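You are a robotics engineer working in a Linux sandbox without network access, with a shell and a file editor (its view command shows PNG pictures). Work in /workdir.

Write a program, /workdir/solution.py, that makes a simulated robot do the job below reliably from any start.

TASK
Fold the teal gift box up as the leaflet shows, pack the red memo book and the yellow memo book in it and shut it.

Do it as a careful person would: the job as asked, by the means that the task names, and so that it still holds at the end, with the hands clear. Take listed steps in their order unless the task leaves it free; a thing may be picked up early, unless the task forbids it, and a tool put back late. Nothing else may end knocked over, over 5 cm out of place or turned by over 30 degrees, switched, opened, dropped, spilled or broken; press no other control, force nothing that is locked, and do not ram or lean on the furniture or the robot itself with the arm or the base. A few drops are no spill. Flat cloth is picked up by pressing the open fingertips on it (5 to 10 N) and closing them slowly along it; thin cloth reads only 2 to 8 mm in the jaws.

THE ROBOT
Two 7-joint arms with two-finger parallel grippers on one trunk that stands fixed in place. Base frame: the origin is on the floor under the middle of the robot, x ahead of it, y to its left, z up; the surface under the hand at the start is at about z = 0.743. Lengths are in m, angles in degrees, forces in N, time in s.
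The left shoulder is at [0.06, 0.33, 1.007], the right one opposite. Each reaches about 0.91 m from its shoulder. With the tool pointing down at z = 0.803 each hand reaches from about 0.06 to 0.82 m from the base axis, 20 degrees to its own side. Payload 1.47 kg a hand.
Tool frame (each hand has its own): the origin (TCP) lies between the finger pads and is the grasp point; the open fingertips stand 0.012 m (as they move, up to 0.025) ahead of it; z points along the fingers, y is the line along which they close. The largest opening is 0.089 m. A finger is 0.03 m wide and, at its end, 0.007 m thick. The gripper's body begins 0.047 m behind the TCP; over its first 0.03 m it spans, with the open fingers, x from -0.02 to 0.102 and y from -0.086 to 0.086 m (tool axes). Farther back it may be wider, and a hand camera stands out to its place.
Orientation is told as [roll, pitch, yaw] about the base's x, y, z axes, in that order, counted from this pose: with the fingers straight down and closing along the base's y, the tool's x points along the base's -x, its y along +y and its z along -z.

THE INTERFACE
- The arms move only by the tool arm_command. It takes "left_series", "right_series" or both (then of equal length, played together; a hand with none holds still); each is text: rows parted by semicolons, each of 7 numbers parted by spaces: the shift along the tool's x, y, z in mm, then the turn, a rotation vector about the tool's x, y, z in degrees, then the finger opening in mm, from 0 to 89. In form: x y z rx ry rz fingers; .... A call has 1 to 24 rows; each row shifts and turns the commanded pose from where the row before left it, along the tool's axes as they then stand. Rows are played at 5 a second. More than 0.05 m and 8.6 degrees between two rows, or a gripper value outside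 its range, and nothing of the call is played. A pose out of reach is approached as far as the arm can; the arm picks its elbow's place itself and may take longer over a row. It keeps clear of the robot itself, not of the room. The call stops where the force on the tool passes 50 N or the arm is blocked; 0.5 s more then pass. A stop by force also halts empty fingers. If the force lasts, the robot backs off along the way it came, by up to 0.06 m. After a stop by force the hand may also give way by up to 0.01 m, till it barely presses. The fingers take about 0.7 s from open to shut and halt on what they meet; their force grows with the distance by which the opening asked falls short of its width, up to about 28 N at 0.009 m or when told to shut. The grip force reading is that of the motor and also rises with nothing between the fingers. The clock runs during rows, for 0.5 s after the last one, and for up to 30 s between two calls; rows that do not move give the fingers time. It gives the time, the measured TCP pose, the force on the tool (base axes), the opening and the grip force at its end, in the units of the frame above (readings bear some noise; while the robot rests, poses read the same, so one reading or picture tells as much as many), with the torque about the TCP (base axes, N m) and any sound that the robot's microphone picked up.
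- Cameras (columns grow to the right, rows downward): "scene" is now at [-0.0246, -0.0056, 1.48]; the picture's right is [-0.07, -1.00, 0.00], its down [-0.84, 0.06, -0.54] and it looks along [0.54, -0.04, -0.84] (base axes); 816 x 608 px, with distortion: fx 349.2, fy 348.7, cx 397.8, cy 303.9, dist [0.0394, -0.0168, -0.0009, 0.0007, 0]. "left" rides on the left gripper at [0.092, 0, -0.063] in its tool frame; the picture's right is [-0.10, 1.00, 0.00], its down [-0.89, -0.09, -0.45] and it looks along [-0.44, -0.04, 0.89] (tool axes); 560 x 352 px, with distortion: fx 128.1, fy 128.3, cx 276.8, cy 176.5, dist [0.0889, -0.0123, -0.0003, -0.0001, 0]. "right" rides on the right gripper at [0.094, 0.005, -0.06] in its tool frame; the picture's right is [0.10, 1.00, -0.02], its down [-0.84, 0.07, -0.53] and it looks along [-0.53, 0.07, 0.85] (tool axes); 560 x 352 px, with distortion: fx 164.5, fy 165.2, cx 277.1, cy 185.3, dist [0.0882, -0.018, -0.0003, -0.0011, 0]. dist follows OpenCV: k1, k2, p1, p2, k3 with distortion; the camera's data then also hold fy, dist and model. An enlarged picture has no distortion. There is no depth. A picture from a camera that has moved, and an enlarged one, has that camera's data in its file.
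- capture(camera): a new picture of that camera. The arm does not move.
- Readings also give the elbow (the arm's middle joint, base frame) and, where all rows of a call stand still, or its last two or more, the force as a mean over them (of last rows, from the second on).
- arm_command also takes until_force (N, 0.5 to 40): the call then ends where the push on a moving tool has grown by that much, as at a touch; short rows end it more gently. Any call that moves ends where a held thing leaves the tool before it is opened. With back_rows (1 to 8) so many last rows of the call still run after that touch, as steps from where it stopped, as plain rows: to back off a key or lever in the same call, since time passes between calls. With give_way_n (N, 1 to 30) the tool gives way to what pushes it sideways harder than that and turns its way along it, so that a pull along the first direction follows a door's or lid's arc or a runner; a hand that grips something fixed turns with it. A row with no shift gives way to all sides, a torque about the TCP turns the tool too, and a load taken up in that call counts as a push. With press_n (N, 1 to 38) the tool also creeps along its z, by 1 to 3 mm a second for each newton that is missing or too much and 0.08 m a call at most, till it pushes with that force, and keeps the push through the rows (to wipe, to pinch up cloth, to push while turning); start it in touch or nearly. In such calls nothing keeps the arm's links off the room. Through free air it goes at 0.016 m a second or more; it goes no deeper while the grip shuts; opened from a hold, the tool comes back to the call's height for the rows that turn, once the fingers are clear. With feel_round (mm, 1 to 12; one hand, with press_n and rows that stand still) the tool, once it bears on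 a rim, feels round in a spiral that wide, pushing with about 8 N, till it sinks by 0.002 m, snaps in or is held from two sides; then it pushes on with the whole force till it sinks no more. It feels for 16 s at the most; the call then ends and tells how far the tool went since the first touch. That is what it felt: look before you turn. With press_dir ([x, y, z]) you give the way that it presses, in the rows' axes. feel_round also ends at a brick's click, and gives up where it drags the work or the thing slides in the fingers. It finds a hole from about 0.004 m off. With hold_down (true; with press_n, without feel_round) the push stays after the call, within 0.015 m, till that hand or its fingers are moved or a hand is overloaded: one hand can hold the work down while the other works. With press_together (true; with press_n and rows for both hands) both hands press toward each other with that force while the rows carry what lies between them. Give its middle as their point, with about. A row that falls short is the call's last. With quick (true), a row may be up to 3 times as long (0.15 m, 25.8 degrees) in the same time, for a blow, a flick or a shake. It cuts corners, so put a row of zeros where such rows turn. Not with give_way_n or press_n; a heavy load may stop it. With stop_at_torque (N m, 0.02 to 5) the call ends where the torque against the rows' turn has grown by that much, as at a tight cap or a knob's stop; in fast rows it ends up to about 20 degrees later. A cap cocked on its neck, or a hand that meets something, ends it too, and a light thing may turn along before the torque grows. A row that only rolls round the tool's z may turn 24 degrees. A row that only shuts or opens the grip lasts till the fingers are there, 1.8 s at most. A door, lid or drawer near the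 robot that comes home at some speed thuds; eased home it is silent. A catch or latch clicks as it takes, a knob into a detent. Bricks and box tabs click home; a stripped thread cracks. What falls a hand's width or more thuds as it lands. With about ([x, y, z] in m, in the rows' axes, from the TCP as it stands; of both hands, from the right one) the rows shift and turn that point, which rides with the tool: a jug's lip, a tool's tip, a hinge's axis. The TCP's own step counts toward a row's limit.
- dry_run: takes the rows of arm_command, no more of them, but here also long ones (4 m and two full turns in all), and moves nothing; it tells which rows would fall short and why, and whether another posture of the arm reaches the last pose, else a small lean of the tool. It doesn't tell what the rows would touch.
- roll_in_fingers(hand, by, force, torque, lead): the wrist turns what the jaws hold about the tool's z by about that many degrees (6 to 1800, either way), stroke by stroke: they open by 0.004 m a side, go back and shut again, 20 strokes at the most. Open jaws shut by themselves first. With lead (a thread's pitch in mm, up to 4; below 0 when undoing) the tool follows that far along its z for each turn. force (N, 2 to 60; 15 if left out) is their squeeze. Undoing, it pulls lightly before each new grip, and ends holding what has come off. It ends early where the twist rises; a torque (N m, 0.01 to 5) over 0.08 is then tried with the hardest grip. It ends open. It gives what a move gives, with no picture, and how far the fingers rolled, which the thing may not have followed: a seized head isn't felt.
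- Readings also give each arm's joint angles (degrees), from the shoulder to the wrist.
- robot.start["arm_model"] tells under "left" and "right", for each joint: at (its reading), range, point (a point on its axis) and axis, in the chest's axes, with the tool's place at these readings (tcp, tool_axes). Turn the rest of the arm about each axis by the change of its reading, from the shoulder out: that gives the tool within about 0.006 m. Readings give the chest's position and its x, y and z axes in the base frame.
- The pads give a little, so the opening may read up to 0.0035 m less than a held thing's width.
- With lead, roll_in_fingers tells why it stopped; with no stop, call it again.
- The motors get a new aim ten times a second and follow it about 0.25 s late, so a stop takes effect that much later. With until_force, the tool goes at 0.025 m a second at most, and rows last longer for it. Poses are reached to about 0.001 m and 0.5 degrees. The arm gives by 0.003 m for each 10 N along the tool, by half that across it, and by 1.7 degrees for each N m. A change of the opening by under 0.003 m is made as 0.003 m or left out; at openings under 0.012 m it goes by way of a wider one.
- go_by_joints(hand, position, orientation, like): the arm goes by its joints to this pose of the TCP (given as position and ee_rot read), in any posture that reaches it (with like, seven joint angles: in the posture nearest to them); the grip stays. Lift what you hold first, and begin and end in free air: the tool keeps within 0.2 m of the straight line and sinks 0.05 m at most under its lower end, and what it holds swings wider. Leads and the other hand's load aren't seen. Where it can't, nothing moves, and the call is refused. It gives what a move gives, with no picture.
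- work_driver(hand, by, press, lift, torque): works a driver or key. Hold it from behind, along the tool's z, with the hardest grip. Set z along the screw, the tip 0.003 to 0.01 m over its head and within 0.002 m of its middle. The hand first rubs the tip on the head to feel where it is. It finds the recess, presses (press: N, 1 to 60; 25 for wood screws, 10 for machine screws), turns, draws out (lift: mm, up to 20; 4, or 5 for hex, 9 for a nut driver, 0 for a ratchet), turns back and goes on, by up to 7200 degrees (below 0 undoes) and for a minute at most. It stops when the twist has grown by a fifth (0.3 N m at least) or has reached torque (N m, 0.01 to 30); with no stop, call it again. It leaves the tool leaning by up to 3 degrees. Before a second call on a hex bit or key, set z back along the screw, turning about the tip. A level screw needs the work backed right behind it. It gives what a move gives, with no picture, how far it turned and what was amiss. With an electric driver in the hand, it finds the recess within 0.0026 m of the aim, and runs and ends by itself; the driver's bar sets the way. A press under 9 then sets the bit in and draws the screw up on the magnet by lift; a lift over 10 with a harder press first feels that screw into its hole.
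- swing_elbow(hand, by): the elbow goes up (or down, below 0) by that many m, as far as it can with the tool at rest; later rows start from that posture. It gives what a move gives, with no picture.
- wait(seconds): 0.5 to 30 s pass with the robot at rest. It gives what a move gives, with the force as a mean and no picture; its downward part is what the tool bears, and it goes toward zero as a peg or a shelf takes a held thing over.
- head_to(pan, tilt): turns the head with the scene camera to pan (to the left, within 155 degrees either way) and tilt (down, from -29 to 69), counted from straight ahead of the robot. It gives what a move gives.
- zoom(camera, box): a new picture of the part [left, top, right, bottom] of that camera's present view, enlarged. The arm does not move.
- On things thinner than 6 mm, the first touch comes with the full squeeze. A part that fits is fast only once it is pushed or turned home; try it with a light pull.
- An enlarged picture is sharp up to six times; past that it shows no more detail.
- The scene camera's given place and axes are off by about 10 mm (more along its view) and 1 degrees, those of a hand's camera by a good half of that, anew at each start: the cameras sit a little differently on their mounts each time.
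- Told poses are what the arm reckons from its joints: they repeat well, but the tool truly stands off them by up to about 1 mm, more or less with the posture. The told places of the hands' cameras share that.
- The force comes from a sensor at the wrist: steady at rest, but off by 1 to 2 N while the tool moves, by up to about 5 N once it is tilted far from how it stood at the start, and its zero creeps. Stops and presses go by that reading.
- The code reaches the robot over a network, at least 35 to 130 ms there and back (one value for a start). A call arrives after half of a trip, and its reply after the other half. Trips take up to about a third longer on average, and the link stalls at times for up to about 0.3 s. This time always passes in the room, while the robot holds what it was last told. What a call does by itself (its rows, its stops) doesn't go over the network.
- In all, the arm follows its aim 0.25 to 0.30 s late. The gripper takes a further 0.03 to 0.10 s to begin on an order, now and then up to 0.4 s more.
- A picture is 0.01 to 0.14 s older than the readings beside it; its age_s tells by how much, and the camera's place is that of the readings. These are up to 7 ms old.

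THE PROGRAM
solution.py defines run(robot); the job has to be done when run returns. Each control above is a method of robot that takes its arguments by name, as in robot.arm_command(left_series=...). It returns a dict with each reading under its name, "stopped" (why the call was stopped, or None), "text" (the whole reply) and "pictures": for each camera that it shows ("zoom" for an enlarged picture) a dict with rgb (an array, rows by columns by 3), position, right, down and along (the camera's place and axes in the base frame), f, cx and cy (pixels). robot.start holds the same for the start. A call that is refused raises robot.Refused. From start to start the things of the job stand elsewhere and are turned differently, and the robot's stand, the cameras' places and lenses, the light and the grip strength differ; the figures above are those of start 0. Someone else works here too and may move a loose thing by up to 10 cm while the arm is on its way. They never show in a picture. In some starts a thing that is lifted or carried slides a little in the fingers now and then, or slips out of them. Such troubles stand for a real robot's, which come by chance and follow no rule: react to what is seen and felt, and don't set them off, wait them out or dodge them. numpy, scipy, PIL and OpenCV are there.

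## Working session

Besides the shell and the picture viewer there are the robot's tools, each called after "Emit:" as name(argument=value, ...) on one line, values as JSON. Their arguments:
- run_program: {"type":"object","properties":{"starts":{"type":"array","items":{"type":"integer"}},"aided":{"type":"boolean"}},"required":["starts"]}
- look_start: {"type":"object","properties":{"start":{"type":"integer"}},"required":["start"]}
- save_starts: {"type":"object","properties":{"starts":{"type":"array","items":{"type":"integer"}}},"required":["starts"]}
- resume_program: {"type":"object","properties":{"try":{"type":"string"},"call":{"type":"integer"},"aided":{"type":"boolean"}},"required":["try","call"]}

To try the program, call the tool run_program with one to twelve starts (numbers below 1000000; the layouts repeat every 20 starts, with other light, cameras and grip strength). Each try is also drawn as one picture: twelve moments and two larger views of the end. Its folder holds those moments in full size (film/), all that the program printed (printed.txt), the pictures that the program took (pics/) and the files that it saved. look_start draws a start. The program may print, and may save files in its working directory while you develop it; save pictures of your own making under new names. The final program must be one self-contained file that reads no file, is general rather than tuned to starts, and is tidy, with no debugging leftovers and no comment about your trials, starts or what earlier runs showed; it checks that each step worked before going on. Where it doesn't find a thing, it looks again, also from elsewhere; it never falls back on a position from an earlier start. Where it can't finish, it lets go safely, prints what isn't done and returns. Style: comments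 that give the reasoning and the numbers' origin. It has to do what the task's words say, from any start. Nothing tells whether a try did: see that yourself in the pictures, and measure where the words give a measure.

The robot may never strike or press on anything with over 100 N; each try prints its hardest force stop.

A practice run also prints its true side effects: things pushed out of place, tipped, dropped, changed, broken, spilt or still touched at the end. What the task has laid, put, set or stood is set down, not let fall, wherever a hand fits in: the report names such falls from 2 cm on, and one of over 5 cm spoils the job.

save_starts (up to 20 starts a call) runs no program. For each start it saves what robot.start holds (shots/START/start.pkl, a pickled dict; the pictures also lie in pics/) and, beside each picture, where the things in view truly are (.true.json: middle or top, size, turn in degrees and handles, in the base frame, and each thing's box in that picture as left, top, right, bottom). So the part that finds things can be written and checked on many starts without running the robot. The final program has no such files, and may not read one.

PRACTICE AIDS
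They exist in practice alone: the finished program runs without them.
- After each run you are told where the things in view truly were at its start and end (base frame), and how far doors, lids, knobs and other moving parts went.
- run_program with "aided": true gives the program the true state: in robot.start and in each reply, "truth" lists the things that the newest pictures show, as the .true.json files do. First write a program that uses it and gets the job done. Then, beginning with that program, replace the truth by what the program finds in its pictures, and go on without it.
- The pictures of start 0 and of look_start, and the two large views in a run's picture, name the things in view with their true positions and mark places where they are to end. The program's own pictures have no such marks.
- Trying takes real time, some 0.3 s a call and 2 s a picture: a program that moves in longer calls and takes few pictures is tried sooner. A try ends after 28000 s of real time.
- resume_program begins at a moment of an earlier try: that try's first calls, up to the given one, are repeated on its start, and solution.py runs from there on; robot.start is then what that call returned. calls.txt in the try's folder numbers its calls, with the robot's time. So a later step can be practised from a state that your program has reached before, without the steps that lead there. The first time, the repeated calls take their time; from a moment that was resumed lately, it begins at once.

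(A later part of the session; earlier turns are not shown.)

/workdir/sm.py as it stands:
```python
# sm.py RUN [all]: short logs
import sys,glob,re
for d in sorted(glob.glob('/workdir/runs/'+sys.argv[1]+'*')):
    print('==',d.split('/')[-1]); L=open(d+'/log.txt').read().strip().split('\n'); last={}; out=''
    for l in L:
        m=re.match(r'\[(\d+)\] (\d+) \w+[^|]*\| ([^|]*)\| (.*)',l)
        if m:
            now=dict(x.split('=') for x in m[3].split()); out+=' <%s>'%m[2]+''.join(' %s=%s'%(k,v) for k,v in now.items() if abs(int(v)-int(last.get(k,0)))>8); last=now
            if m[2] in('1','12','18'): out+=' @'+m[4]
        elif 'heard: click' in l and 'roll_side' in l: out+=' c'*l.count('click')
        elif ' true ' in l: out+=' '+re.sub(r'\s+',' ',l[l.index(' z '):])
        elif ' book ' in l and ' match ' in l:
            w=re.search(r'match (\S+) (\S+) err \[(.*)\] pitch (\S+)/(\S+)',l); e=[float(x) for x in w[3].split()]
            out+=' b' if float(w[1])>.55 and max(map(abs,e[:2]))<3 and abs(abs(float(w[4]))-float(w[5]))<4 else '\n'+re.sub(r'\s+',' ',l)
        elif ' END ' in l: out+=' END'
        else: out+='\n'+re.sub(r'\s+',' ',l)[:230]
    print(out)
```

Emit:
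run_program(starts=[24,25,31,38,29,33,36,39], aided=true)

```text
start 24: the program ran to its end; ended at 699 s after 265 calls; force stops 0; side effects: none; picture: runs/072_start24/film.png
truly, at the start (base frame, m): teal gift box middle [0.353, 0.274, 0.747], turned -71.0 degrees; red memo book middle [0.455, 0.006, 0.763], turned -43.0 degrees; teal gift box inside top [0.357, 0.275, 0.748], turned -71.0 degrees; yellow memo book middle [0.508, -0.121, 0.763], turned -162.0 degrees; stock board middle [0.49, -0.072, 0.75], turned -155.0 degrees; teal gift box right inner wall middle [0.408, 0.112, 0.747], turned to 0.0 degrees (shut 90.0, open 0.0); teal gift box back wall middle [0.431, 0.3, 0.747], turned to -0.0 degrees (shut 90.0, open 0.0); teal gift box front wall middle [0.276, 0.248, 0.747], turned to 0.0 degrees (shut 90.0, open 0.0); teal gift box left outer wall middle [0.318, 0.377, 0.747], turned to -0.0 degrees (shut 90.0, open 0.0); teal gift box left back ear middle [0.397, 0.396, 0.747], turned to 0.0 degrees (shut 90.0, open 0.0); teal gift box right outer wall middle [0.388, 0.17, 0.747], turned to -0.0 degrees (shut 90.0, open 0.0); teal gift box right wall top middle [0.398, 0.141, 0.747], turned to 0.0 degrees (shut 90.0, open 0.0); teal gift box right back ear middle [0.462, 0.203, 0.747], turned to 0.0 degrees (shut 90.0, open 0.0); gift box leaflet middle [0.743, 0.21, 0.879], turned -88.0 degrees; teal gift box left wall top middle [0.309, 0.407, 0.747], turned to 0.0 degrees (shut 90.0, open 0.0); teal gift box left front ear middle [0.245, 0.344, 0.747], turned to -0.0 degrees (shut 90.0, open 0.0)
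truly, at the end (base frame, m): teal gift box middle [0.404, 0.274, 0.747], turned -91.0 degrees; red memo book middle [0.407, 0.274, 0.757], turned 89.0 degrees; teal gift box inside top [0.408, 0.274, 0.748], turned -91.0 degrees; yellow memo book middle [0.407, 0.274, 0.774], turned -91.0 degrees; stock board middle [0.49, -0.072, 0.75], turned -155.0 degrees; teal gift box right wall top middle [0.402, 0.195, 0.804], turned to 89.6 degrees (shut 90.0, open 0.0); teal gift box right outer wall middle [0.402, 0.193, 0.776], turned to 89.6 degrees (shut 90.0, open 0.0); teal gift box left wall top middle [0.406, 0.353, 0.804], turned to 93.4 degrees (shut 90.0, open 0.0); teal gift box right inner wall middle [0.402, 0.198, 0.776], turned to 90.4 degrees (shut 90.0, open 0.0); teal gift box right back ear middle [0.432, 0.195, 0.774], turned to 89.5 degrees (shut 90.0, open 0.0); teal gift box right front ear middle [0.372, 0.196, 0.774], turned to 89.5 degrees (shut 90.0, open 0.0); teal gift box right lid wing middle [0.402, 0.206, 0.781], turned to 102.4 degrees (shut 90.0, open 0.0); teal gift box left outer wall middle [0.406, 0.355, 0.776], turned to 89.6 degrees (shut 90.0, open 0.0); teal gift box left front ear middle [0.376, 0.354, 0.774], turned to 89.5 degrees (shut 90.0, open 0.0); teal gift box left inner wall middle [0.406, 0.35, 0.776], turned to 86.4 degrees (shut 90.0, open 0.0); teal gift box left lid wing middle [0.406, 0.344, 0.781], turned to 98.3 degrees (shut 90.0, open 0.0)
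truly, parts that move: teal gift box right inner wall turns from 90 (shut) to 0 (open) degrees: 0 at the start, -1.5 to 97.5 on the way, 90.4 at the end; teal gift box back wall turns from 90 (shut) to 0 (open) degrees: -0 at the start, -0 to 142.3 on the way, 90.8 at the end; teal gift box front wall turns from 90 (shut) to 0 (open) degrees: 0 at the start, -56.4 to 144.6 on the way, 89.4 at the end; teal gift box left outer wall turns from 90 (shut) to 0 (open) degrees: -0 at the start, -2.3 to 94.3 on the way, 89.6 at the end; teal gift box left back ear turns from 90 (shut) to 0 (open) degrees: 0 at the start, 0 to 138.7 on the way, 89.5 at the end; teal gift box right outer wall turns from 90 (shut) to 0 (open) degrees: -0 at the start, -2.7 to 90.5 on the way, 89.6 at the end; teal gift box right wall top turns from 90 (shut) to 0 (open) degrees: 0 at the start, -1.5 to 103.9 on the way, 89.6 at the end; teal gift box right back ear turns from 90 (shut) to 0 (open) degrees: 0 at the start, -0.5 to 138.2 on the way, 89.5 at the end
[265] END LFE=90 LO=90 LT=93 LI=86 LW=98 RFE=90 RBE=90 RO=90 RT=90 RI=90 RW=102 | 404 274 -1.0

start 25: the program ran to its end; ended at 721 s after 274 calls; force stops 0; side effects: none; picture: runs/072_start25/film.png
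truly, at the start (base frame, m): teal gift box middle [0.396, 0.057, 0.746], turned -112.0 degrees; red memo book middle [0.535, -0.161, 0.763], turned 20.0 degrees; teal gift box inside top [0.4, 0.056, 0.747], turned -112.0 degrees; yellow memo book middle [0.489, -0.253, 0.762], turned 35.0 degrees; stock board middle [0.52, -0.193, 0.75], turned -29.0 degrees; teal gift box left outer wall middle [0.437, 0.159, 0.746], turned to -0.0 degrees (shut 90.0, open 0.0); teal gift box left wall top middle [0.448, 0.188, 0.746], turned to 0.0 degrees (shut 90.0, open 0.0); teal gift box left inner wall middle [0.46, 0.216, 0.746], turned to 0.0 degrees (shut 90.0, open 0.0); teal gift box right inner wall middle [0.332, -0.101, 0.746], turned to 0.0 degrees (shut 90.0, open 0.0); teal gift box left front ear middle [0.359, 0.182, 0.746], turned to 0.0 degrees (shut 90.0, open 0.0); teal gift box left back ear middle [0.508, 0.122, 0.746], turned to -0.0 degrees (shut 90.0, open 0.0); teal gift box right back ear middle [0.432, -0.067, 0.746], turned to -0.0 degrees (shut 90.0, open 0.0); teal gift box right wall top middle [0.343, -0.073, 0.746], turned to 0.0 degrees (shut 90.0, open 0.0); teal gift box right lid wing middle [0.513, -0.091, 0.746], turned to -0.1 degrees (shut 90.0, open 0.0); teal gift box front wall middle [0.32, 0.088, 0.746], turned to 0.0 degrees (shut 90.0, open 0.0); teal gift box right outer wall middle [0.355, -0.044, 0.746], turned to -0.0 degrees (shut 90.0, open 0.0)
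truly, at the end (base frame, m): teal gift box middle [0.428, 0.12, 0.746], turned -87.0 degrees; red memo book middle [0.431, 0.132, 0.755], turned 94.0 degrees; teal gift box inside top [0.432, 0.12, 0.747], turned -87.0 degrees; yellow memo book middle [0.431, 0.12, 0.771], turned 93.0 degrees; stock board middle [0.523, -0.192, 0.749], turned -30.0 degrees; teal gift box right wall top middle [0.432, 0.041, 0.803], turned to 89.7 degrees (shut 90.0, open 0.0); teal gift box left wall top middle [0.424, 0.198, 0.803], turned to 89.9 degrees (shut 90.0, open 0.0); teal gift box right outer wall middle [0.432, 0.039, 0.775], turned to 89.6 degrees (shut 90.0, open 0.0); teal gift box left outer wall middle [0.424, 0.201, 0.775], turned to 89.5 degrees (shut 90.0, open 0.0); teal gift box right front ear middle [0.402, 0.04, 0.773], turned to 89.5 degrees (shut 90.0, open 0.0); teal gift box right inner wall middle [0.432, 0.043, 0.775], turned to 90.3 degrees (shut 90.0, open 0.0); teal gift box left inner wall middle [0.425, 0.195, 0.775], turned to 89.4 degrees (shut 90.0, open 0.0); teal gift box left front ear middle [0.394, 0.197, 0.773], turned to 89.5 degrees (shut 90.0, open 0.0); teal gift box left back ear middle [0.454, 0.2, 0.773], turned to 89.5 degrees (shut 90.0, open 0.0); teal gift box right back ear middle [0.462, 0.043, 0.773], turned to 89.5 degrees (shut 90.0, open 0.0); teal gift box right lid wing middle [0.432, 0.052, 0.78], turned to 102.4 degrees (shut 90.0, open 0.0)
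truly, parts that move: teal gift box left outer wall turns from 90 (shut) to 0 (open) degrees: -0 at the start, -2 to 93.9 on the way, 89.5 at the end; teal gift box left wall top turns from 90 (shut) to 0 (open) degrees: 0 at the start, -0.5 to 91.3 on the way, 89.9 at the end; teal gift box left inner wall turns from 90 (shut) to 0 (open) degrees: 0 at the start, 0 to 102.6 on the way, 89.4 at the end; teal gift box right inner wall turns from 90 (shut) to 0 (open) degrees: 0 at the start, -1.4 to 104.7 on the way, 90.3 at the end; teal gift box left front ear turns from 90 (shut) to 0 (open) degrees: 0 at the start, -8.8 to 142 on the way, 89.5 at the end; teal gift box left back ear turns from 90 (shut) to 0 (open) degrees: -0 at the start, -0 to 137.5 on the way, 89.5 at the end; teal gift box right back ear turns from 90 (shut) to 0 (open) degrees: -0 at the start, -0.7 to 138.9 on the way, 89.5 at the end; teal gift box right wall top turns from 90 (shut) to 0 (open) degrees: 0 at the start, -1.4 to 104 on the way, 89.7 at the end
[274] END LFE=90 LBE=90 LO=90 LT=90 LI=89 RFE=90 RBE=90 RO=90 RT=90 RI=90 RW=102 | 428 120 3.0

start 31: the program ran to its end; ended at 79 s after 57 calls; force stops 0; side effects: none; picture: runs/072_start31/film.png
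truly, at the start (base frame, m): teal gift box middle [0.306, 0.186, 0.747], turned -120.0 degrees; red memo book middle [0.483, -0.111, 0.764], turned 125.0 degrees; teal gift box inside top [0.31, 0.184, 0.748], turned -120.0 degrees; yellow memo book middle [0.369, -0.1, 0.764], turned -43.0 degrees; bone folder middle [0.721, -0.239, 0.749], turned -27.0 degrees; paste tub middle [0.835, -0.154, 0.787], turned -25.0 degrees; teal gift box left inner wall middle [0.39, 0.335, 0.747], turned to 0.0 degrees (shut 90.0, open 0.0); teal gift box left wall top middle [0.375, 0.308, 0.747], turned to 0.0 degrees (shut 90.0, open 0.0); teal gift box left back ear middle [0.426, 0.235, 0.747], turned to 0.0 degrees (shut 90.0, open 0.0); teal gift box left outer wall middle [0.36, 0.282, 0.747], turned to -0.0 degrees (shut 90.0, open 0.0); teal gift box left lid wing middle [0.495, 0.187, 0.747], turned to 0.0 degrees (shut 90.0, open 0.0); teal gift box left front ear middle [0.286, 0.315, 0.747], turned to -0.0 degrees (shut 90.0, open 0.0); teal gift box back wall middle [0.377, 0.146, 0.747], turned to -0.0 degrees (shut 90.0, open 0.0); teal gift box lid middle [0.448, 0.106, 0.747], turned to -0.0 degrees (shut 90.0, open 0.0); teal gift box front wall middle [0.235, 0.227, 0.747], turned to 0.0 degrees (shut 90.0, open 0.0); stock board middle [0.438, -0.111, 0.751], turned 86.0 degrees
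truly, at the end (base frame, m): teal gift box middle [0.306, 0.186, 0.747], turned -120.0 degrees; red memo book middle [0.483, -0.111, 0.764], turned 125.0 degrees; teal gift box inside top [0.31, 0.184, 0.748], turned -120.0 degrees; yellow memo book middle [0.369, -0.1, 0.764], turned -43.0 degrees; teal gift box right back ear middle [0.326, 0.058, 0.747], turned to 0.0 degrees (shut 90.0, open 0.0); teal gift box left front ear middle [0.286, 0.315, 0.747], turned to -0.0 degrees (shut 90.0, open 0.0); teal gift box left inner wall middle [0.39, 0.335, 0.747], turned to 0.0 degrees (shut 90.0, open 0.0); teal gift box left wall top middle [0.375, 0.308, 0.747], turned to 0.0 degrees (shut 90.0, open 0.0); teal gift box right lid wing middle [0.403, 0.024, 0.747], turned to 0.0 degrees (shut 90.0, open 0.0); teal gift box right wall top middle [0.237, 0.064, 0.747], turned to -0.0 degrees (shut 90.0, open 0.0); teal gift box left outer wall middle [0.36, 0.282, 0.747], turned to -0.0 degrees (shut 90.0, open 0.0); teal gift box right outer wall middle [0.252, 0.091, 0.747], turned to -0.0 degrees (shut 90.0, open 0.0); teal gift box right inner wall middle [0.222, 0.038, 0.747], turned to 0.0 degrees (shut 90.0, open 0.0); teal gift box back wall middle [0.377, 0.146, 0.747], turned to -0.0 degrees (shut 90.0, open 0.0); teal gift box lid middle [0.448, 0.106, 0.747], turned to -0.0 degrees (shut 90.0, open 0.0); teal gift box front wall middle [0.235, 0.227, 0.747], turned to 0.0 degrees (shut 90.0, open 0.0)
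truly, parts that move: teal gift box left inner wall turns from 90 (shut) to 0 (open) degrees: 0 at the start, 0 to 0 on the way, 0 at the end; teal gift box left wall top turns from 90 (shut) to 0 (open) degrees: 0 at the start, 0 to 0 on the way, 0 at the end; teal gift box left back ear turns from 90 (shut) to 0 (open) degrees: 0 at the start, 0 to 0 on the way, 0 at the end; teal gift box left outer wall turns from 90 (shut) to 0 (open) degrees: -0 at the start, -0 to -0 on the way, -0 at the end; teal gift box left lid wing turns from 90 (shut) to 0 (open) degrees: 0 at the start, 0 to 0 on the way, 0 at the end; teal gift box left front ear turns from 90 (shut) to 0 (open) degrees: -0 at the start, -0 to -0 on the way, -0 at the end; teal gift box back wall turns from 90 (shut) to 0 (open) degrees: -0 at the start, -0 to -0 on the way, -0 at the end; teal gift box lid turns from 90 (shut) to 0 (open) degrees: -0 at the start, -0 to -0 on the way, -0 at the end
[56] TROUBLE ['attempt:1338', 'survey:826'] the cameras disagree about the box  | 306 186 -30.0

start 38: the program ran to its end; ended at 768 s after 292 calls; force stops 0; side effects: none; picture: runs/072_start38/film.png
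truly, at the start (base frame, m): teal gift box middle [0.591, 0.187, 0.736], turned -63.0 degrees; red memo book middle [0.595, -0.119, 0.751], turned -10.0 degrees; teal gift box inside top [0.595, 0.189, 0.737], turned -63.0 degrees; yellow memo book middle [0.667, -0.193, 0.751], turned 130.0 degrees; teal gift box left front ear middle [0.473, 0.242, 0.736], turned to -0.0 degrees (shut 90.0, open 0.0); teal gift box front wall middle [0.518, 0.15, 0.736], turned to 0.0 degrees (shut 90.0, open 0.0); teal gift box left outer wall middle [0.542, 0.285, 0.736], turned to -0.0 degrees (shut 90.0, open 0.0); teal gift box left wall top middle [0.528, 0.312, 0.736], turned to 0.0 degrees (shut 90.0, open 0.0); teal gift box left inner wall middle [0.514, 0.339, 0.736], turned to 0.0 degrees (shut 90.0, open 0.0); stock board middle [0.627, -0.157, 0.739], turned 46.0 degrees; teal gift box right front ear middle [0.566, 0.06, 0.736], turned to -0.0 degrees (shut 90.0, open 0.0); teal gift box left back ear middle [0.617, 0.314, 0.736], turned to 0.0 degrees (shut 90.0, open 0.0); teal gift box back wall middle [0.664, 0.224, 0.736], turned to -0.0 degrees (shut 90.0, open 0.0); teal gift box right outer wall middle [0.641, 0.09, 0.736], turned to -0.0 degrees (shut 90.0, open 0.0); teal gift box right wall top middle [0.655, 0.062, 0.736], turned to 0.0 degrees (shut 90.0, open 0.0); teal gift box left lid wing middle [0.695, 0.345, 0.736], turned to 0.0 degrees (shut 90.0, open 0.0)
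truly, at the end (base frame, m): teal gift box middle [0.531, 0.159, 0.736], turned -90.0 degrees; red memo book middle [0.536, 0.162, 0.744], turned 90.0 degrees; teal gift box inside top [0.535, 0.159, 0.737], turned -90.0 degrees; yellow memo book middle [0.536, 0.161, 0.76], turned -90.0 degrees; stock board middle [0.627, -0.157, 0.739], turned 46.0 degrees; teal gift box right wall top middle [0.532, 0.08, 0.793], turned to 88.5 degrees (shut 90.0, open 0.0); teal gift box left wall top middle [0.531, 0.238, 0.793], turned to 88.5 degrees (shut 90.0, open 0.0); teal gift box right outer wall middle [0.532, 0.078, 0.764], turned to 89.5 degrees (shut 90.0, open 0.0); teal gift box right front ear middle [0.501, 0.08, 0.763], turned to 89.5 degrees (shut 90.0, open 0.0); teal gift box right inner wall middle [0.532, 0.083, 0.765], turned to 90.8 degrees (shut 90.0, open 0.0); teal gift box left outer wall middle [0.531, 0.24, 0.764], turned to 89.5 degrees (shut 90.0, open 0.0); teal gift box left front ear middle [0.501, 0.237, 0.763], turned to 89.5 degrees (shut 90.0, open 0.0); teal gift box right lid wing middle [0.531, 0.091, 0.77], turned to 102.4 degrees (shut 90.0, open 0.0); teal gift box right back ear middle [0.561, 0.08, 0.762], turned to 89.5 degrees (shut 90.0, open 0.0); teal gift box left inner wall middle [0.531, 0.235, 0.765], turned to 90.7 degrees (shut 90.0, open 0.0); teal gift box left back ear middle [0.561, 0.238, 0.762], turned to 89.5 degrees (shut 90.0, open 0.0)
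truly, parts that move: teal gift box left front ear turns from 90 (shut) to 0 (open) degrees: -0 at the start, -6.3 to 143.3 on the way, 89.5 at the end; teal gift box front wall turns from 90 (shut) to 0 (open) degrees: 0 at the start, -56.5 to 143.8 on the way, 89.4 at the end; teal gift box left outer wall turns from 90 (shut) to 0 (open) degrees: -0 at the start, -1.8 to 93.9 on the way, 89.5 at the end; teal gift box left wall top turns from 90 (shut) to 0 (open) degrees: 0 at the start, -0.5 to 92.6 on the way, 88.5 at the end; teal gift box left inner wall turns from 90 (shut) to 0 (open) degrees: 0 at the start, 0 to 101.1 on the way, 90.7 at the end; teal gift box right front ear turns from 90 (shut) to 0 (open) degrees: -0 at the start, -6.3 to 145.3 on the way, 89.5 at the end; teal gift box left back ear turns from 90 (shut) to 0 (open) degrees: 0 at the start, 0 to 136.4 on the way, 89.5 at the end; teal gift box back wall turns from 90 (shut) to 0 (open) degrees: -0 at the start, -0 to 141.9 on the way, 90.2 at the end
[292] END LFE=90 LBE=90 LO=90 LT=88 LI=91 RFE=90 RBE=90 RO=90 RT=88 RI=91 RW=102 | 531 159 0.0

start 29: the program ran to its end; ended at 123 s after 55 calls; force stops 0; side effects: gift box right inner is still touched; gift box left inner is still touched; picture: runs/072_start29/film.png
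truly, at the start (base frame, m): teal gift box middle [0.334, 0.043, 0.747], turned -64.0 degrees; red memo book middle [0.399, -0.222, 0.765], turned 66.0 degrees; teal gift box inside top [0.337, 0.045, 0.748], turned -64.0 degrees; yellow memo book middle [0.489, -0.316, 0.764], turned -19.0 degrees; teal gift box lid middle [0.48, 0.115, 0.747], turned to 0.0 degrees (shut 90.0, open 0.0); teal gift box back wall middle [0.407, 0.08, 0.747], turned to -0.1 degrees (shut 90.0, open 0.0); teal gift box left lid wing middle [0.44, 0.2, 0.747], turned to 0.0 degrees (shut 90.0, open 0.0); teal gift box right lid wing middle [0.523, 0.032, 0.747], turned to -0.0 degrees (shut 90.0, open 0.0); teal gift box tuck flap middle [0.549, 0.149, 0.747], turned to 0.0 degrees (shut 90.0, open 0.0); teal gift box left back ear middle [0.361, 0.17, 0.747], turned to -0.0 degrees (shut 90.0, open 0.0); teal gift box right back ear middle [0.451, -0.013, 0.747], turned to -0.0 degrees (shut 90.0, open 0.0); stock board middle [0.429, -0.273, 0.752], turned -136.0 degrees; teal gift box left outer wall middle [0.285, 0.142, 0.747], turned to -0.0 degrees (shut 90.0, open 0.0); teal gift box right outer wall middle [0.382, -0.055, 0.747], turned to 0.0 degrees (shut 90.0, open 0.0); teal gift box left wall top middle [0.272, 0.169, 0.747], turned to 0.0 degrees (shut 90.0, open 0.0); teal gift box right wall top middle [0.396, -0.083, 0.747], turned to -0.0 degrees (shut 90.0, open 0.0)
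truly, at the end (base frame, m): teal gift box middle [0.308, 0.103, 0.747], turned -64.0 degrees; red memo book middle [0.401, -0.221, 0.763], turned 66.0 degrees; teal gift box inside top [0.312, 0.105, 0.748], turned -64.0 degrees; yellow memo book middle [0.49, -0.316, 0.763], turned -20.0 degrees; teal gift box right inner wall middle [0.384, -0.05, 0.747], turned to 0.3 degrees (shut 90.0, open 0.0); teal gift box left inner wall middle [0.232, 0.256, 0.747], turned to 0.1 degrees (shut 90.0, open 0.0); teal gift box left wall top middle [0.246, 0.229, 0.747], turned to -0.1 degrees (shut 90.0, open 0.0); teal gift box right wall top middle [0.37, -0.023, 0.747], turned to -0.3 degrees (shut 90.0, open 0.0); teal gift box left outer wall middle [0.259, 0.201, 0.747], turned to -0.0 degrees (shut 90.0, open 0.0); teal gift box right outer wall middle [0.357, 0.005, 0.747], turned to -0.0 degrees (shut 90.0, open 0.0); teal gift box left front ear middle [0.191, 0.159, 0.747], turned to 0.0 degrees (shut 90.0, open 0.0); teal gift box right front ear middle [0.281, -0.024, 0.747], turned to 0.0 degrees (shut 90.0, open 0.0); teal gift box left back ear middle [0.335, 0.23, 0.747], turned to 0.0 degrees (shut 90.0, open 0.0); teal gift box right back ear middle [0.425, 0.047, 0.747], turned to 0.1 degrees (shut 90.0, open 0.0); teal gift box front wall middle [0.235, 0.067, 0.747], turned to 0.1 degrees (shut 90.0, open 0.0); teal gift box back wall middle [0.382, 0.139, 0.747], turned to -0.0 degrees (shut 90.0, open 0.0)
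truly, parts that move: teal gift box lid turns from 90 (shut) to 0 (open) degrees: 0 at the start, 0 to 0 on the way, 0 at the end; teal gift box back wall turns from 90 (shut) to 0 (open) degrees: -0.1 at the start, -0.1 to -0 on the way, -0 at the end; teal gift box left lid wing turns from 90 (shut) to 0 (open) degrees: 0 at the start, 0 to 0 on the way, 0 at the end; teal gift box right lid wing turns from 90 (shut) to 0 (open) degrees: -0 at the start, -0 to -0 on the way, 0 at the end; teal gift box tuck flap turns from 90 (shut) to 0 (open) degrees: 0 at the start, 0 to 0 on the way, 0 at the end; teal gift box left back ear turns from 90 (shut) to 0 (open) degrees: -0 at the start, -0 to -0 on the way, 0 at the end; teal gift box right back ear turns from 90 (shut) to 0 (open) degrees: -0 at the start, -0 to 0.1 on the way, 0.1 at the end; teal gift box left outer wall turns from 90 (shut) to 0 (open) degrees: -0 at the start, -0 to -0 on the way, -0 at the end
[54] TROUBLE ['put_back:885', 'drag:910'] the arm stopped: out of reach  | 308 103 26.0

start 33: the program ran to its end; ended at 715 s after 264 calls; force stops 0; side effects: none; picture: runs/072_start33/film.png
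truly, at the start (base frame, m): teal gift box middle [0.393, 0.277, 0.735], turned -106.0 degrees; red memo book middle [0.566, -0.011, 0.752], turned 123.0 degrees; teal gift box inside top [0.397, 0.276, 0.736], turned -106.0 degrees; yellow memo book middle [0.582, -0.122, 0.752], turned -67.0 degrees; stock board middle [0.579, -0.045, 0.739], turned 8.0 degrees; teal gift box left outer wall middle [0.424, 0.382, 0.735], turned to -0.0 degrees (shut 90.0, open 0.0); teal gift box left wall top middle [0.433, 0.411, 0.735], turned to 0.0 degrees (shut 90.0, open 0.0); teal gift box left inner wall middle [0.441, 0.441, 0.735], turned to 0.0 degrees (shut 90.0, open 0.0); teal gift box left back ear middle [0.499, 0.352, 0.735], turned to 0.0 degrees (shut 90.0, open 0.0); teal gift box left front ear middle [0.345, 0.397, 0.735], turned to -0.0 degrees (shut 90.0, open 0.0); teal gift box back wall middle [0.472, 0.254, 0.735], turned to -0.0 degrees (shut 90.0, open 0.0); teal gift box front wall middle [0.315, 0.3, 0.735], turned to 0.0 degrees (shut 90.0, open 0.0); teal gift box left lid wing middle [0.577, 0.321, 0.735], turned to 0.0 degrees (shut 90.0, open 0.0); teal gift box right inner wall middle [0.345, 0.113, 0.735], turned to 0.0 degrees (shut 90.0, open 0.0); teal gift box right lid wing middle [0.525, 0.141, 0.735], turned to 0.0 degrees (shut 90.0, open 0.0); teal gift box right back ear middle [0.442, 0.157, 0.735], turned to 0.0 degrees (shut 90.0, open 0.0)
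truly, at the end (base frame, m): teal gift box middle [0.415, 0.219, 0.735], turned -91.0 degrees; red memo book middle [0.42, 0.216, 0.744], turned -92.0 degrees; teal gift box inside top [0.419, 0.219, 0.736], turned -91.0 degrees; yellow memo book middle [0.417, 0.216, 0.761], turned 88.0 degrees; teal gift box right wall top middle [0.413, 0.14, 0.792], turned to 91.8 degrees (shut 90.0, open 0.0); teal gift box left wall top middle [0.417, 0.298, 0.792], turned to 89.5 degrees (shut 90.0, open 0.0); teal gift box right outer wall middle [0.413, 0.138, 0.764], turned to 89.6 degrees (shut 90.0, open 0.0); teal gift box right inner wall middle [0.413, 0.143, 0.764], turned to 88.2 degrees (shut 90.0, open 0.0); teal gift box right front ear middle [0.383, 0.141, 0.762], turned to 89.5 degrees (shut 90.0, open 0.0); stock board middle [0.579, -0.045, 0.739], turned 8.0 degrees; teal gift box right back ear middle [0.443, 0.14, 0.762], turned to 89.5 degrees (shut 90.0, open 0.0); teal gift box right lid wing middle [0.413, 0.151, 0.769], turned to 102.5 degrees (shut 90.0, open 0.0); teal gift box left outer wall middle [0.417, 0.3, 0.764], turned to 89.5 degrees (shut 90.0, open 0.0); teal gift box left front ear middle [0.387, 0.298, 0.762], turned to 89.5 degrees (shut 90.0, open 0.0); teal gift box left inner wall middle [0.417, 0.295, 0.764], turned to 89.8 degrees (shut 90.0, open 0.0); teal gift box left lid wing middle [0.417, 0.289, 0.769], turned to 98.0 degrees (shut 90.0, open 0.0)
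truly, parts that move: teal gift box left outer wall turns from 90 (shut) to 0 (open) degrees: -0 at the start, -2 to 94.3 on the way, 89.5 at the end; teal gift box left wall top turns from 90 (shut) to 0 (open) degrees: 0 at the start, -0.5 to 91.1 on the way, 89.5 at the end; teal gift box left inner wall turns from 90 (shut) to 0 (open) degrees: 0 at the start, 0 to 102.7 on the way, 89.8 at the end; teal gift box left back ear turns from 90 (shut) to 0 (open) degrees: 0 at the start, 0 to 139.2 on the way, 89.4 at the end; teal gift box left front ear turns from 90 (shut) to 0 (open) degrees: -0 at the start, -9.1 to 142.1 on the way, 89.5 at the end; teal gift box back wall turns from 90 (shut) to 0 (open) degrees: -0 at the start, -0 to 142.1 on the way, 86.7 at the end; teal gift box front wall turns from 90 (shut) to 0 (open) degrees: 0 at the start, -57.1 to 145.5 on the way, 89.4 at the end; teal gift box left lid wing turns from 90 (shut) to 0 (open) degrees: 0 at the start, -2.4 to 165.3 on the way, 98 at the end
[264] END LFE=90 LO=90 LT=90 LI=90 LW=98 RFE=90 RBE=90 RO=90 RT=92 RI=88 RW=102 | 415 219 -1.0

start 36: the program ran to its end; ended at 736 s after 296 calls; force stops 1, the hardest at 50 N; side effects: none; picture: runs/072_start36/film.png
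truly, at the start (base frame, m): teal gift box middle [0.362, 0.015, 0.744], turned -87.0 degrees; red memo book middle [0.327, -0.273, 0.761], turned 62.0 degrees; teal gift box inside top [0.366, 0.015, 0.745], turned -87.0 degrees; yellow memo book middle [0.445, -0.293, 0.761], turned 119.0 degrees; teal gift box back wall middle [0.444, 0.019, 0.744], turned to -0.0 degrees (shut 90.0, open 0.0); teal gift box left outer wall middle [0.356, 0.124, 0.744], turned to -0.0 degrees (shut 90.0, open 0.0); teal gift box left back ear middle [0.437, 0.121, 0.744], turned to 0.0 degrees (shut 90.0, open 0.0); teal gift box left wall top middle [0.355, 0.155, 0.744], turned to 0.0 degrees (shut 90.0, open 0.0); teal gift box front wall middle [0.28, 0.011, 0.744], turned to 0.0 degrees (shut 90.0, open 0.0); stock board middle [0.385, -0.271, 0.748], turned -102.0 degrees; teal gift box left front ear middle [0.276, 0.113, 0.744], turned to -0.0 degrees (shut 90.0, open 0.0); teal gift box left inner wall middle [0.353, 0.185, 0.744], turned to 0.0 degrees (shut 90.0, open 0.0); teal gift box lid middle [0.524, 0.023, 0.744], turned to -0.0 degrees (shut 90.0, open 0.0); teal gift box left lid wing middle [0.521, 0.117, 0.744], turned to 0.0 degrees (shut 90.0, open 0.0); teal gift box right back ear middle [0.447, -0.082, 0.744], turned to 0.0 degrees (shut 90.0, open 0.0); teal gift box right outer wall middle [0.367, -0.094, 0.744], turned to -0.0 degrees (shut 90.0, open 0.0)
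truly, at the end (base frame, m): teal gift box middle [0.425, 0.109, 0.744], turned -87.0 degrees; red memo book middle [0.428, 0.109, 0.753], turned 93.0 degrees; teal gift box inside top [0.429, 0.11, 0.745], turned -87.0 degrees; yellow memo book middle [0.427, 0.109, 0.769], turned -87.0 degrees; stock board middle [0.385, -0.271, 0.748], turned -102.0 degrees; teal gift box right wall top middle [0.429, 0.031, 0.801], turned to 89.6 degrees (shut 90.0, open 0.0); teal gift box left wall top middle [0.42, 0.188, 0.801], turned to 87.8 degrees (shut 90.0, open 0.0); teal gift box right outer wall middle [0.429, 0.028, 0.773], turned to 89.6 degrees (shut 90.0, open 0.0); teal gift box right front ear middle [0.399, 0.029, 0.771], turned to 89.5 degrees (shut 90.0, open 0.0); teal gift box left outer wall middle [0.42, 0.19, 0.773], turned to 89.5 degrees (shut 90.0, open 0.0); teal gift box right inner wall middle [0.429, 0.033, 0.773], turned to 90.4 degrees (shut 90.0, open 0.0); teal gift box left back ear middle [0.45, 0.189, 0.771], turned to 89.5 degrees (shut 90.0, open 0.0); teal gift box left inner wall middle [0.421, 0.185, 0.773], turned to 91.5 degrees (shut 90.0, open 0.0); teal gift box left front ear middle [0.39, 0.186, 0.771], turned to 89.5 degrees (shut 90.0, open 0.0); teal gift box right lid wing middle [0.428, 0.041, 0.778], turned to 102.4 degrees (shut 90.0, open 0.0); teal gift box right back ear middle [0.459, 0.032, 0.771], turned to 89.5 degrees (shut 90.0, open 0.0)
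truly, parts that move: teal gift box back wall turns from 90 (shut) to 0 (open) degrees: -0 at the start, -0 to 142.2 on the way, 88.6 at the end; teal gift box left outer wall turns from 90 (shut) to 0 (open) degrees: -0 at the start, -2.1 to 92.9 on the way, 89.5 at the end; teal gift box left back ear turns from 90 (shut) to 0 (open) degrees: 0 at the start, 0 to 134.2 on the way, 89.5 at the end; teal gift box left wall top turns from 90 (shut) to 0 (open) degrees: 0 at the start, -0.5 to 87.8 on the way, 87.8 at the end; teal gift box front wall turns from 90 (shut) to 0 (open) degrees: 0 at the start, -57.4 to 145.4 on the way, 89.4 at the end; teal gift box left front ear turns from 90 (shut) to 0 (open) degrees: -0 at the start, -9 to 139.8 on the way, 89.5 at the end; teal gift box left inner wall turns from 90 (shut) to 0 (open) degrees: 0 at the start, 0 to 103.8 on the way, 91.5 at the end; teal gift box lid turns from 90 (shut) to 0 (open) degrees: -0 at the start, -8.9 to 91.5 on the way, 91.5 at the end
[296] END LFE=90 LBE=90 LO=90 LT=88 LI=92 RFE=90 RBE=90 RO=90 RT=90 RI=90 RW=102 | 425 109 3.0

start 39: the program ran to its end; ended at 719 s after 271 calls; force stops 0; side effects: none; picture: runs/072_start39/film.png
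truly, at the start (base frame, m): teal gift box middle [0.562, 0.19, 0.746], turned -71.0 degrees; red memo book middle [0.592, -0.061, 0.763], turned -163.0 degrees; teal gift box inside top [0.566, 0.191, 0.747], turned -71.0 degrees; yellow memo book middle [0.607, -0.19, 0.763], turned -158.0 degrees; teal gift box front wall middle [0.485, 0.163, 0.746], turned to 0.0 degrees (shut 90.0, open 0.0); stock board middle [0.592, -0.141, 0.75], turned 10.0 degrees; teal gift box left front ear middle [0.453, 0.26, 0.746], turned to -0.0 degrees (shut 90.0, open 0.0); teal gift box left outer wall middle [0.527, 0.293, 0.746], turned to -0.0 degrees (shut 90.0, open 0.0); teal gift box right front ear middle [0.519, 0.067, 0.746], turned to -0.0 degrees (shut 90.0, open 0.0); teal gift box left wall top middle [0.517, 0.322, 0.746], turned to 0.0 degrees (shut 90.0, open 0.0); teal gift box left inner wall middle [0.507, 0.351, 0.746], turned to 0.0 degrees (shut 90.0, open 0.0); teal gift box right inner wall middle [0.617, 0.028, 0.746], turned to 0.0 degrees (shut 90.0, open 0.0); teal gift box right outer wall middle [0.597, 0.086, 0.746], turned to -0.0 degrees (shut 90.0, open 0.0); teal gift box right wall top middle [0.607, 0.057, 0.746], turned to 0.0 degrees (shut 90.0, open 0.0); teal gift box left back ear middle [0.605, 0.312, 0.746], turned to 0.0 degrees (shut 90.0, open 0.0); teal gift box back wall middle [0.64, 0.216, 0.746], turned to -0.0 degrees (shut 90.0, open 0.0)
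truly, at the end (base frame, m): teal gift box middle [0.509, 0.219, 0.746], turned -85.0 degrees; red memo book middle [0.514, 0.219, 0.755], turned -85.0 degrees; teal gift box inside top [0.513, 0.219, 0.747], turned -85.0 degrees; yellow memo book middle [0.515, 0.219, 0.771], turned -85.0 degrees; stock board middle [0.593, -0.141, 0.75], turned 10.0 degrees; teal gift box right wall top middle [0.517, 0.14, 0.803], turned to 90.1 degrees (shut 90.0, open 0.0); teal gift box left wall top middle [0.502, 0.297, 0.803], turned to 88.0 degrees (shut 90.0, open 0.0); teal gift box right front ear middle [0.486, 0.138, 0.773], turned to 89.5 degrees (shut 90.0, open 0.0); teal gift box right outer wall middle [0.517, 0.138, 0.775], turned to 89.6 degrees (shut 90.0, open 0.0); teal gift box left outer wall middle [0.502, 0.299, 0.775], turned to 89.5 degrees (shut 90.0, open 0.0); teal gift box right inner wall middle [0.516, 0.143, 0.775], turned to 89.9 degrees (shut 90.0, open 0.0); teal gift box left inner wall middle [0.502, 0.294, 0.775], turned to 91.2 degrees (shut 90.0, open 0.0); teal gift box left front ear middle [0.472, 0.294, 0.773], turned to 89.5 degrees (shut 90.0, open 0.0); teal gift box left back ear middle [0.532, 0.3, 0.772], turned to 89.5 degrees (shut 90.0, open 0.0); teal gift box right lid wing middle [0.515, 0.151, 0.78], turned to 102.5 degrees (shut 90.0, open 0.0); teal gift box left lid wing middle [0.503, 0.286, 0.78], turned to 102.4 degrees (shut 90.0, open 0.0)
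truly, parts that move: teal gift box front wall turns from 90 (shut) to 0 (open) degrees: 0 at the start, -56.4 to 145.2 on the way, 89.4 at the end; teal gift box left front ear turns from 90 (shut) to 0 (open) degrees: -0 at the start, -8.8 to 143.4 on the way, 89.5 at the end; teal gift box left outer wall turns from 90 (shut) to 0 (open) degrees: -0 at the start, -1.5 to 93.5 on the way, 89.5 at the end; teal gift box right front ear turns from 90 (shut) to 0 (open) degrees: -0 at the start, -8.8 to 144.6 on the way, 89.5 at the end; teal gift box left wall top turns from 90 (shut) to 0 (open) degrees: 0 at the start, -0.6 to 88.9 on the way, 88 at the end; teal gift box left inner wall turns from 90 (shut) to 0 (open) degrees: 0 at the start, 0 to 103.6 on the way, 91.2 at the end; teal gift box right inner wall turns from 90 (shut) to 0 (open) degrees: 0 at the start, -1.4 to 104.8 on the way, 89.9 at the end; teal gift box right outer wall turns from 90 (shut) to 0 (open) degrees: -0 at the start, -1.8 to 90.5 on the way, 89.6 at the end
[271] END LFE=90 LBE=90 LO=90 LT=88 LI=91 RFE=90 RBE=90 RO=90 RT=90 RI=90 RW=102 | 509 219 5.0
```

```bash
cd /workdir; python3 sm.py 072
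```

```text
== 072_start24
 <0>  z 746.1 [0.746, 0.748] place [395.9 336.3] 2.0 <1> @390 333 4.0 t=42 <2> F=34 <3> F=51 B=67 <4> F=85 <5> LFE=83 <6> LBE=79 <7> RFE=84 <8> RBE=80 <9> RO=48 <10> LO=51 c c <11> F=88 B=88 c c <12> @403 245 3.0 t=472 b b b <13> b b b <14> <15> RW=103 <16> TK=67 <17> LW=99
[265] look 1 LW 50/98 <18> LID=102 TK=82 LW=50 @405 275 -1.3 t=699 END
== 072_start25
 <0>  z 745.1 [0.745, 0.747] place [415.5 130.5] 2.0 <1> @420 132 1.2 t=72 <2> F=32 <3> F=52 B=68 <4> F=84 <5> LFE=83 <6> LBE=79 <7> RFE=82 <8> RBE=81 <9> RO=47 <10> LO=49 c c <11> F=87 B=87 c c <12> @427 120 0.9 t=500 b
[202] book the box is not u match 0.38 0.96 err [-0.6 -9.9 1.1] pitch -1/1 w 54.1/54  b <13> b b b <14> <15> RW=101 <16> TK=65 <17> LW=104 <18> LID=91 TK=86 @427 121 2.9 t=721 END
== 072_start29
 <0>  z 746.3 [0.746, 0.748] place [392.8 121.8] -1.0
[28] ['put_back:885', 'drag:900'] left hand out of reach, approached as far as the arm can: row 11 (row 11: the arm would meet the robot's body; short by 0.011 m and 0.0 degrees)
[28] TROUBLE ['put_back:885', 'drag:900'] the arm stopped: out of reach | 307 103 26.0
[36] ['put_back:885', 'drag:900'] left hand out of reach, approached as far as the arm can: row 11 (row 11: the arm would meet the robot's body; short by 0.012 m and 0.0 degrees)
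[36] TROUBLE ['put_back:885', 'drag:900'] the arm stopped: out of reach | 307 103 26.0
[45] ['put_back:885', 'drag:910'] left hand out of reach, approached as far as the arm can: row 1 (row 1: the arm would meet the robot's body; short by 0.006 m and 0.0 degrees)
[45] TROUBLE ['put_back:885', 'drag:910'] the arm stopped: out of reach | 307 103 26.0
[54] ['put_back:885', 'drag:910'] left hand out of reach, approached as far as the arm can: row 1 (row 1: the arm would meet the robot's body; short by 0.004 m and 0.0 degrees)
[54] TROUBLE ['put_back:885', 'drag:910'] the arm stopped: out of reach | 308 103 26.0
== 072_start31

[14] TROUBLE ['attempt:1338', 'survey:826'] the cameras disagree about the box | 306 186 -30.0
[28] TROUBLE ['attempt:1338', 'survey:826'] the cameras disagree about the box | 306 186 -30.0
[42] TROUBLE ['attempt:1338', 'survey:826'] the cameras disagree about the box | 306 186 -30.0
[56] TROUBLE ['attempt:1338', 'survey:826'] the cameras disagree about the box | 306 186 -30.0
== 072_start33
 <0>  z 734.2 [0.734, 0.736] place [397.1 269. ] 5.0 <1> @399 272 2.5 t=43 <2> F=33 <3> F=51 B=68 <4> F=85 <5> LFE=83 <6> LBE=80 <7> RFE=82 <8> RBE=79 <9> RO=48 <10> LO=50 c c <11> B=87 c c <12> @409 179 1.1 t=483 b b b <13> b b b <14> <15> RW=102 <16> TK=61 <17> LW=99 <18> LID=99 TK=83 @417 219 -1.5 t=714 END
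== 072_start36
 <0>  z 743.4 [0.743, 0.745] place [418. 113.5] -2.0
[21] STOP ['put_back:885', 'drag:910'] stopped in row 3 (left hand): the force on the tool passed its limit at 50 N (the readings
[21] TROUBLE ['put_back:885', 'drag:910'] the arm stopped: stopped in row 3 (left hand): the force on the tool passed its limit at 50 N (the readings ar | 363 16 3.0 <1> @417 107 -1.2 t=55 <2> F=32 <3> F=51 B=68 <4> F=85 <5> LFE=82 <6> LBE=76 <7> RFE=81 <8> RBE=82 <9> RO=48 <10> LO=49 c c
[154] look 1 x 425/422 <11> B=87 c c <12> @426 110 -1.0 t=472 b
[189] TROUBLE ['pack:1228', 'pick_book:1163'] a finger came down on something LFE=90 LBE=90 LO=90 LT=88 LI=92 RFE=90 RO=90 RT=90 | 424 108 -1.0 b b b <13> b
[228] TROUBLE ['lay_in:1182', 'carry:1175'] the book is not in the fingers LFE=90 LO=90 LT=88 LI=92 RFE=90 RBE=90 RO=90 RT=90 RI=91 | 424 108 -1.0
[240] book a finger came do match 0.73 0.00 err [1.2 2.1 0.5] pitch 0/10 w 54.8/56 12.0
[246] book the box is not u match 0.54 0.80 err [1.9 0.9 2.5] pitch -5/10 w 54.8/56  b <14> <15> RW=101 <16> TK=68 <17> LW=104 <18> LID=91 TK=85 @425 111 3.3 t=736 END
== 072_start38
 <0>  z 734.0 [0.735, 0.737] place [591.6 222.6] -3.0 <1> @593 222 -2.3 t=53
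[43] TROUBLE ['raise_front:948', 'check_crease:1320'] the front crease stands at 4 degrees F=4 | 600 227 -2.0 <2> F=33 <3> F=51 B=67 <4> F=84 <5> LFE=83 <6> LBE=78 <7> RFE=84 <8> RBE=79 <9> RO=48 <10> LO=50 c c <11> B=86 c c <12> @523 121 -2.5 t=537 b b b <13> b b b <14> <15> RW=101 <16> TK=66 <17> LW=103 <18> LID=92 TK=84 @531 161 -0.2 t=768 END
== 072_start39
 <0>  z 744.9 [0.745, 0.747] place [562.3 282.6] -1.0 <1> @562 281 1.1 t=63 <2> F=33 <3> F=51 B=67 <4> F=85 <5> LFE=84 <6> LBE=79 <7> RFE=83 <8> RBE=78 <9> RO=48 <10> LO=50 c c
[156] look 1 RBE 77/83 <11> B=87 c c <12> @502 181 0.9 t=494 b b b <13> b b
[225] book the book does no match 0.88 0.82 err [-3. -0.3 2.9] pitch 0/0 w 55.4/56  <14> <15> RW=102 <16> TK=66 <17> LW=104 <18> LID=92 TK=84 @510 219 5.3 t=719 END
```

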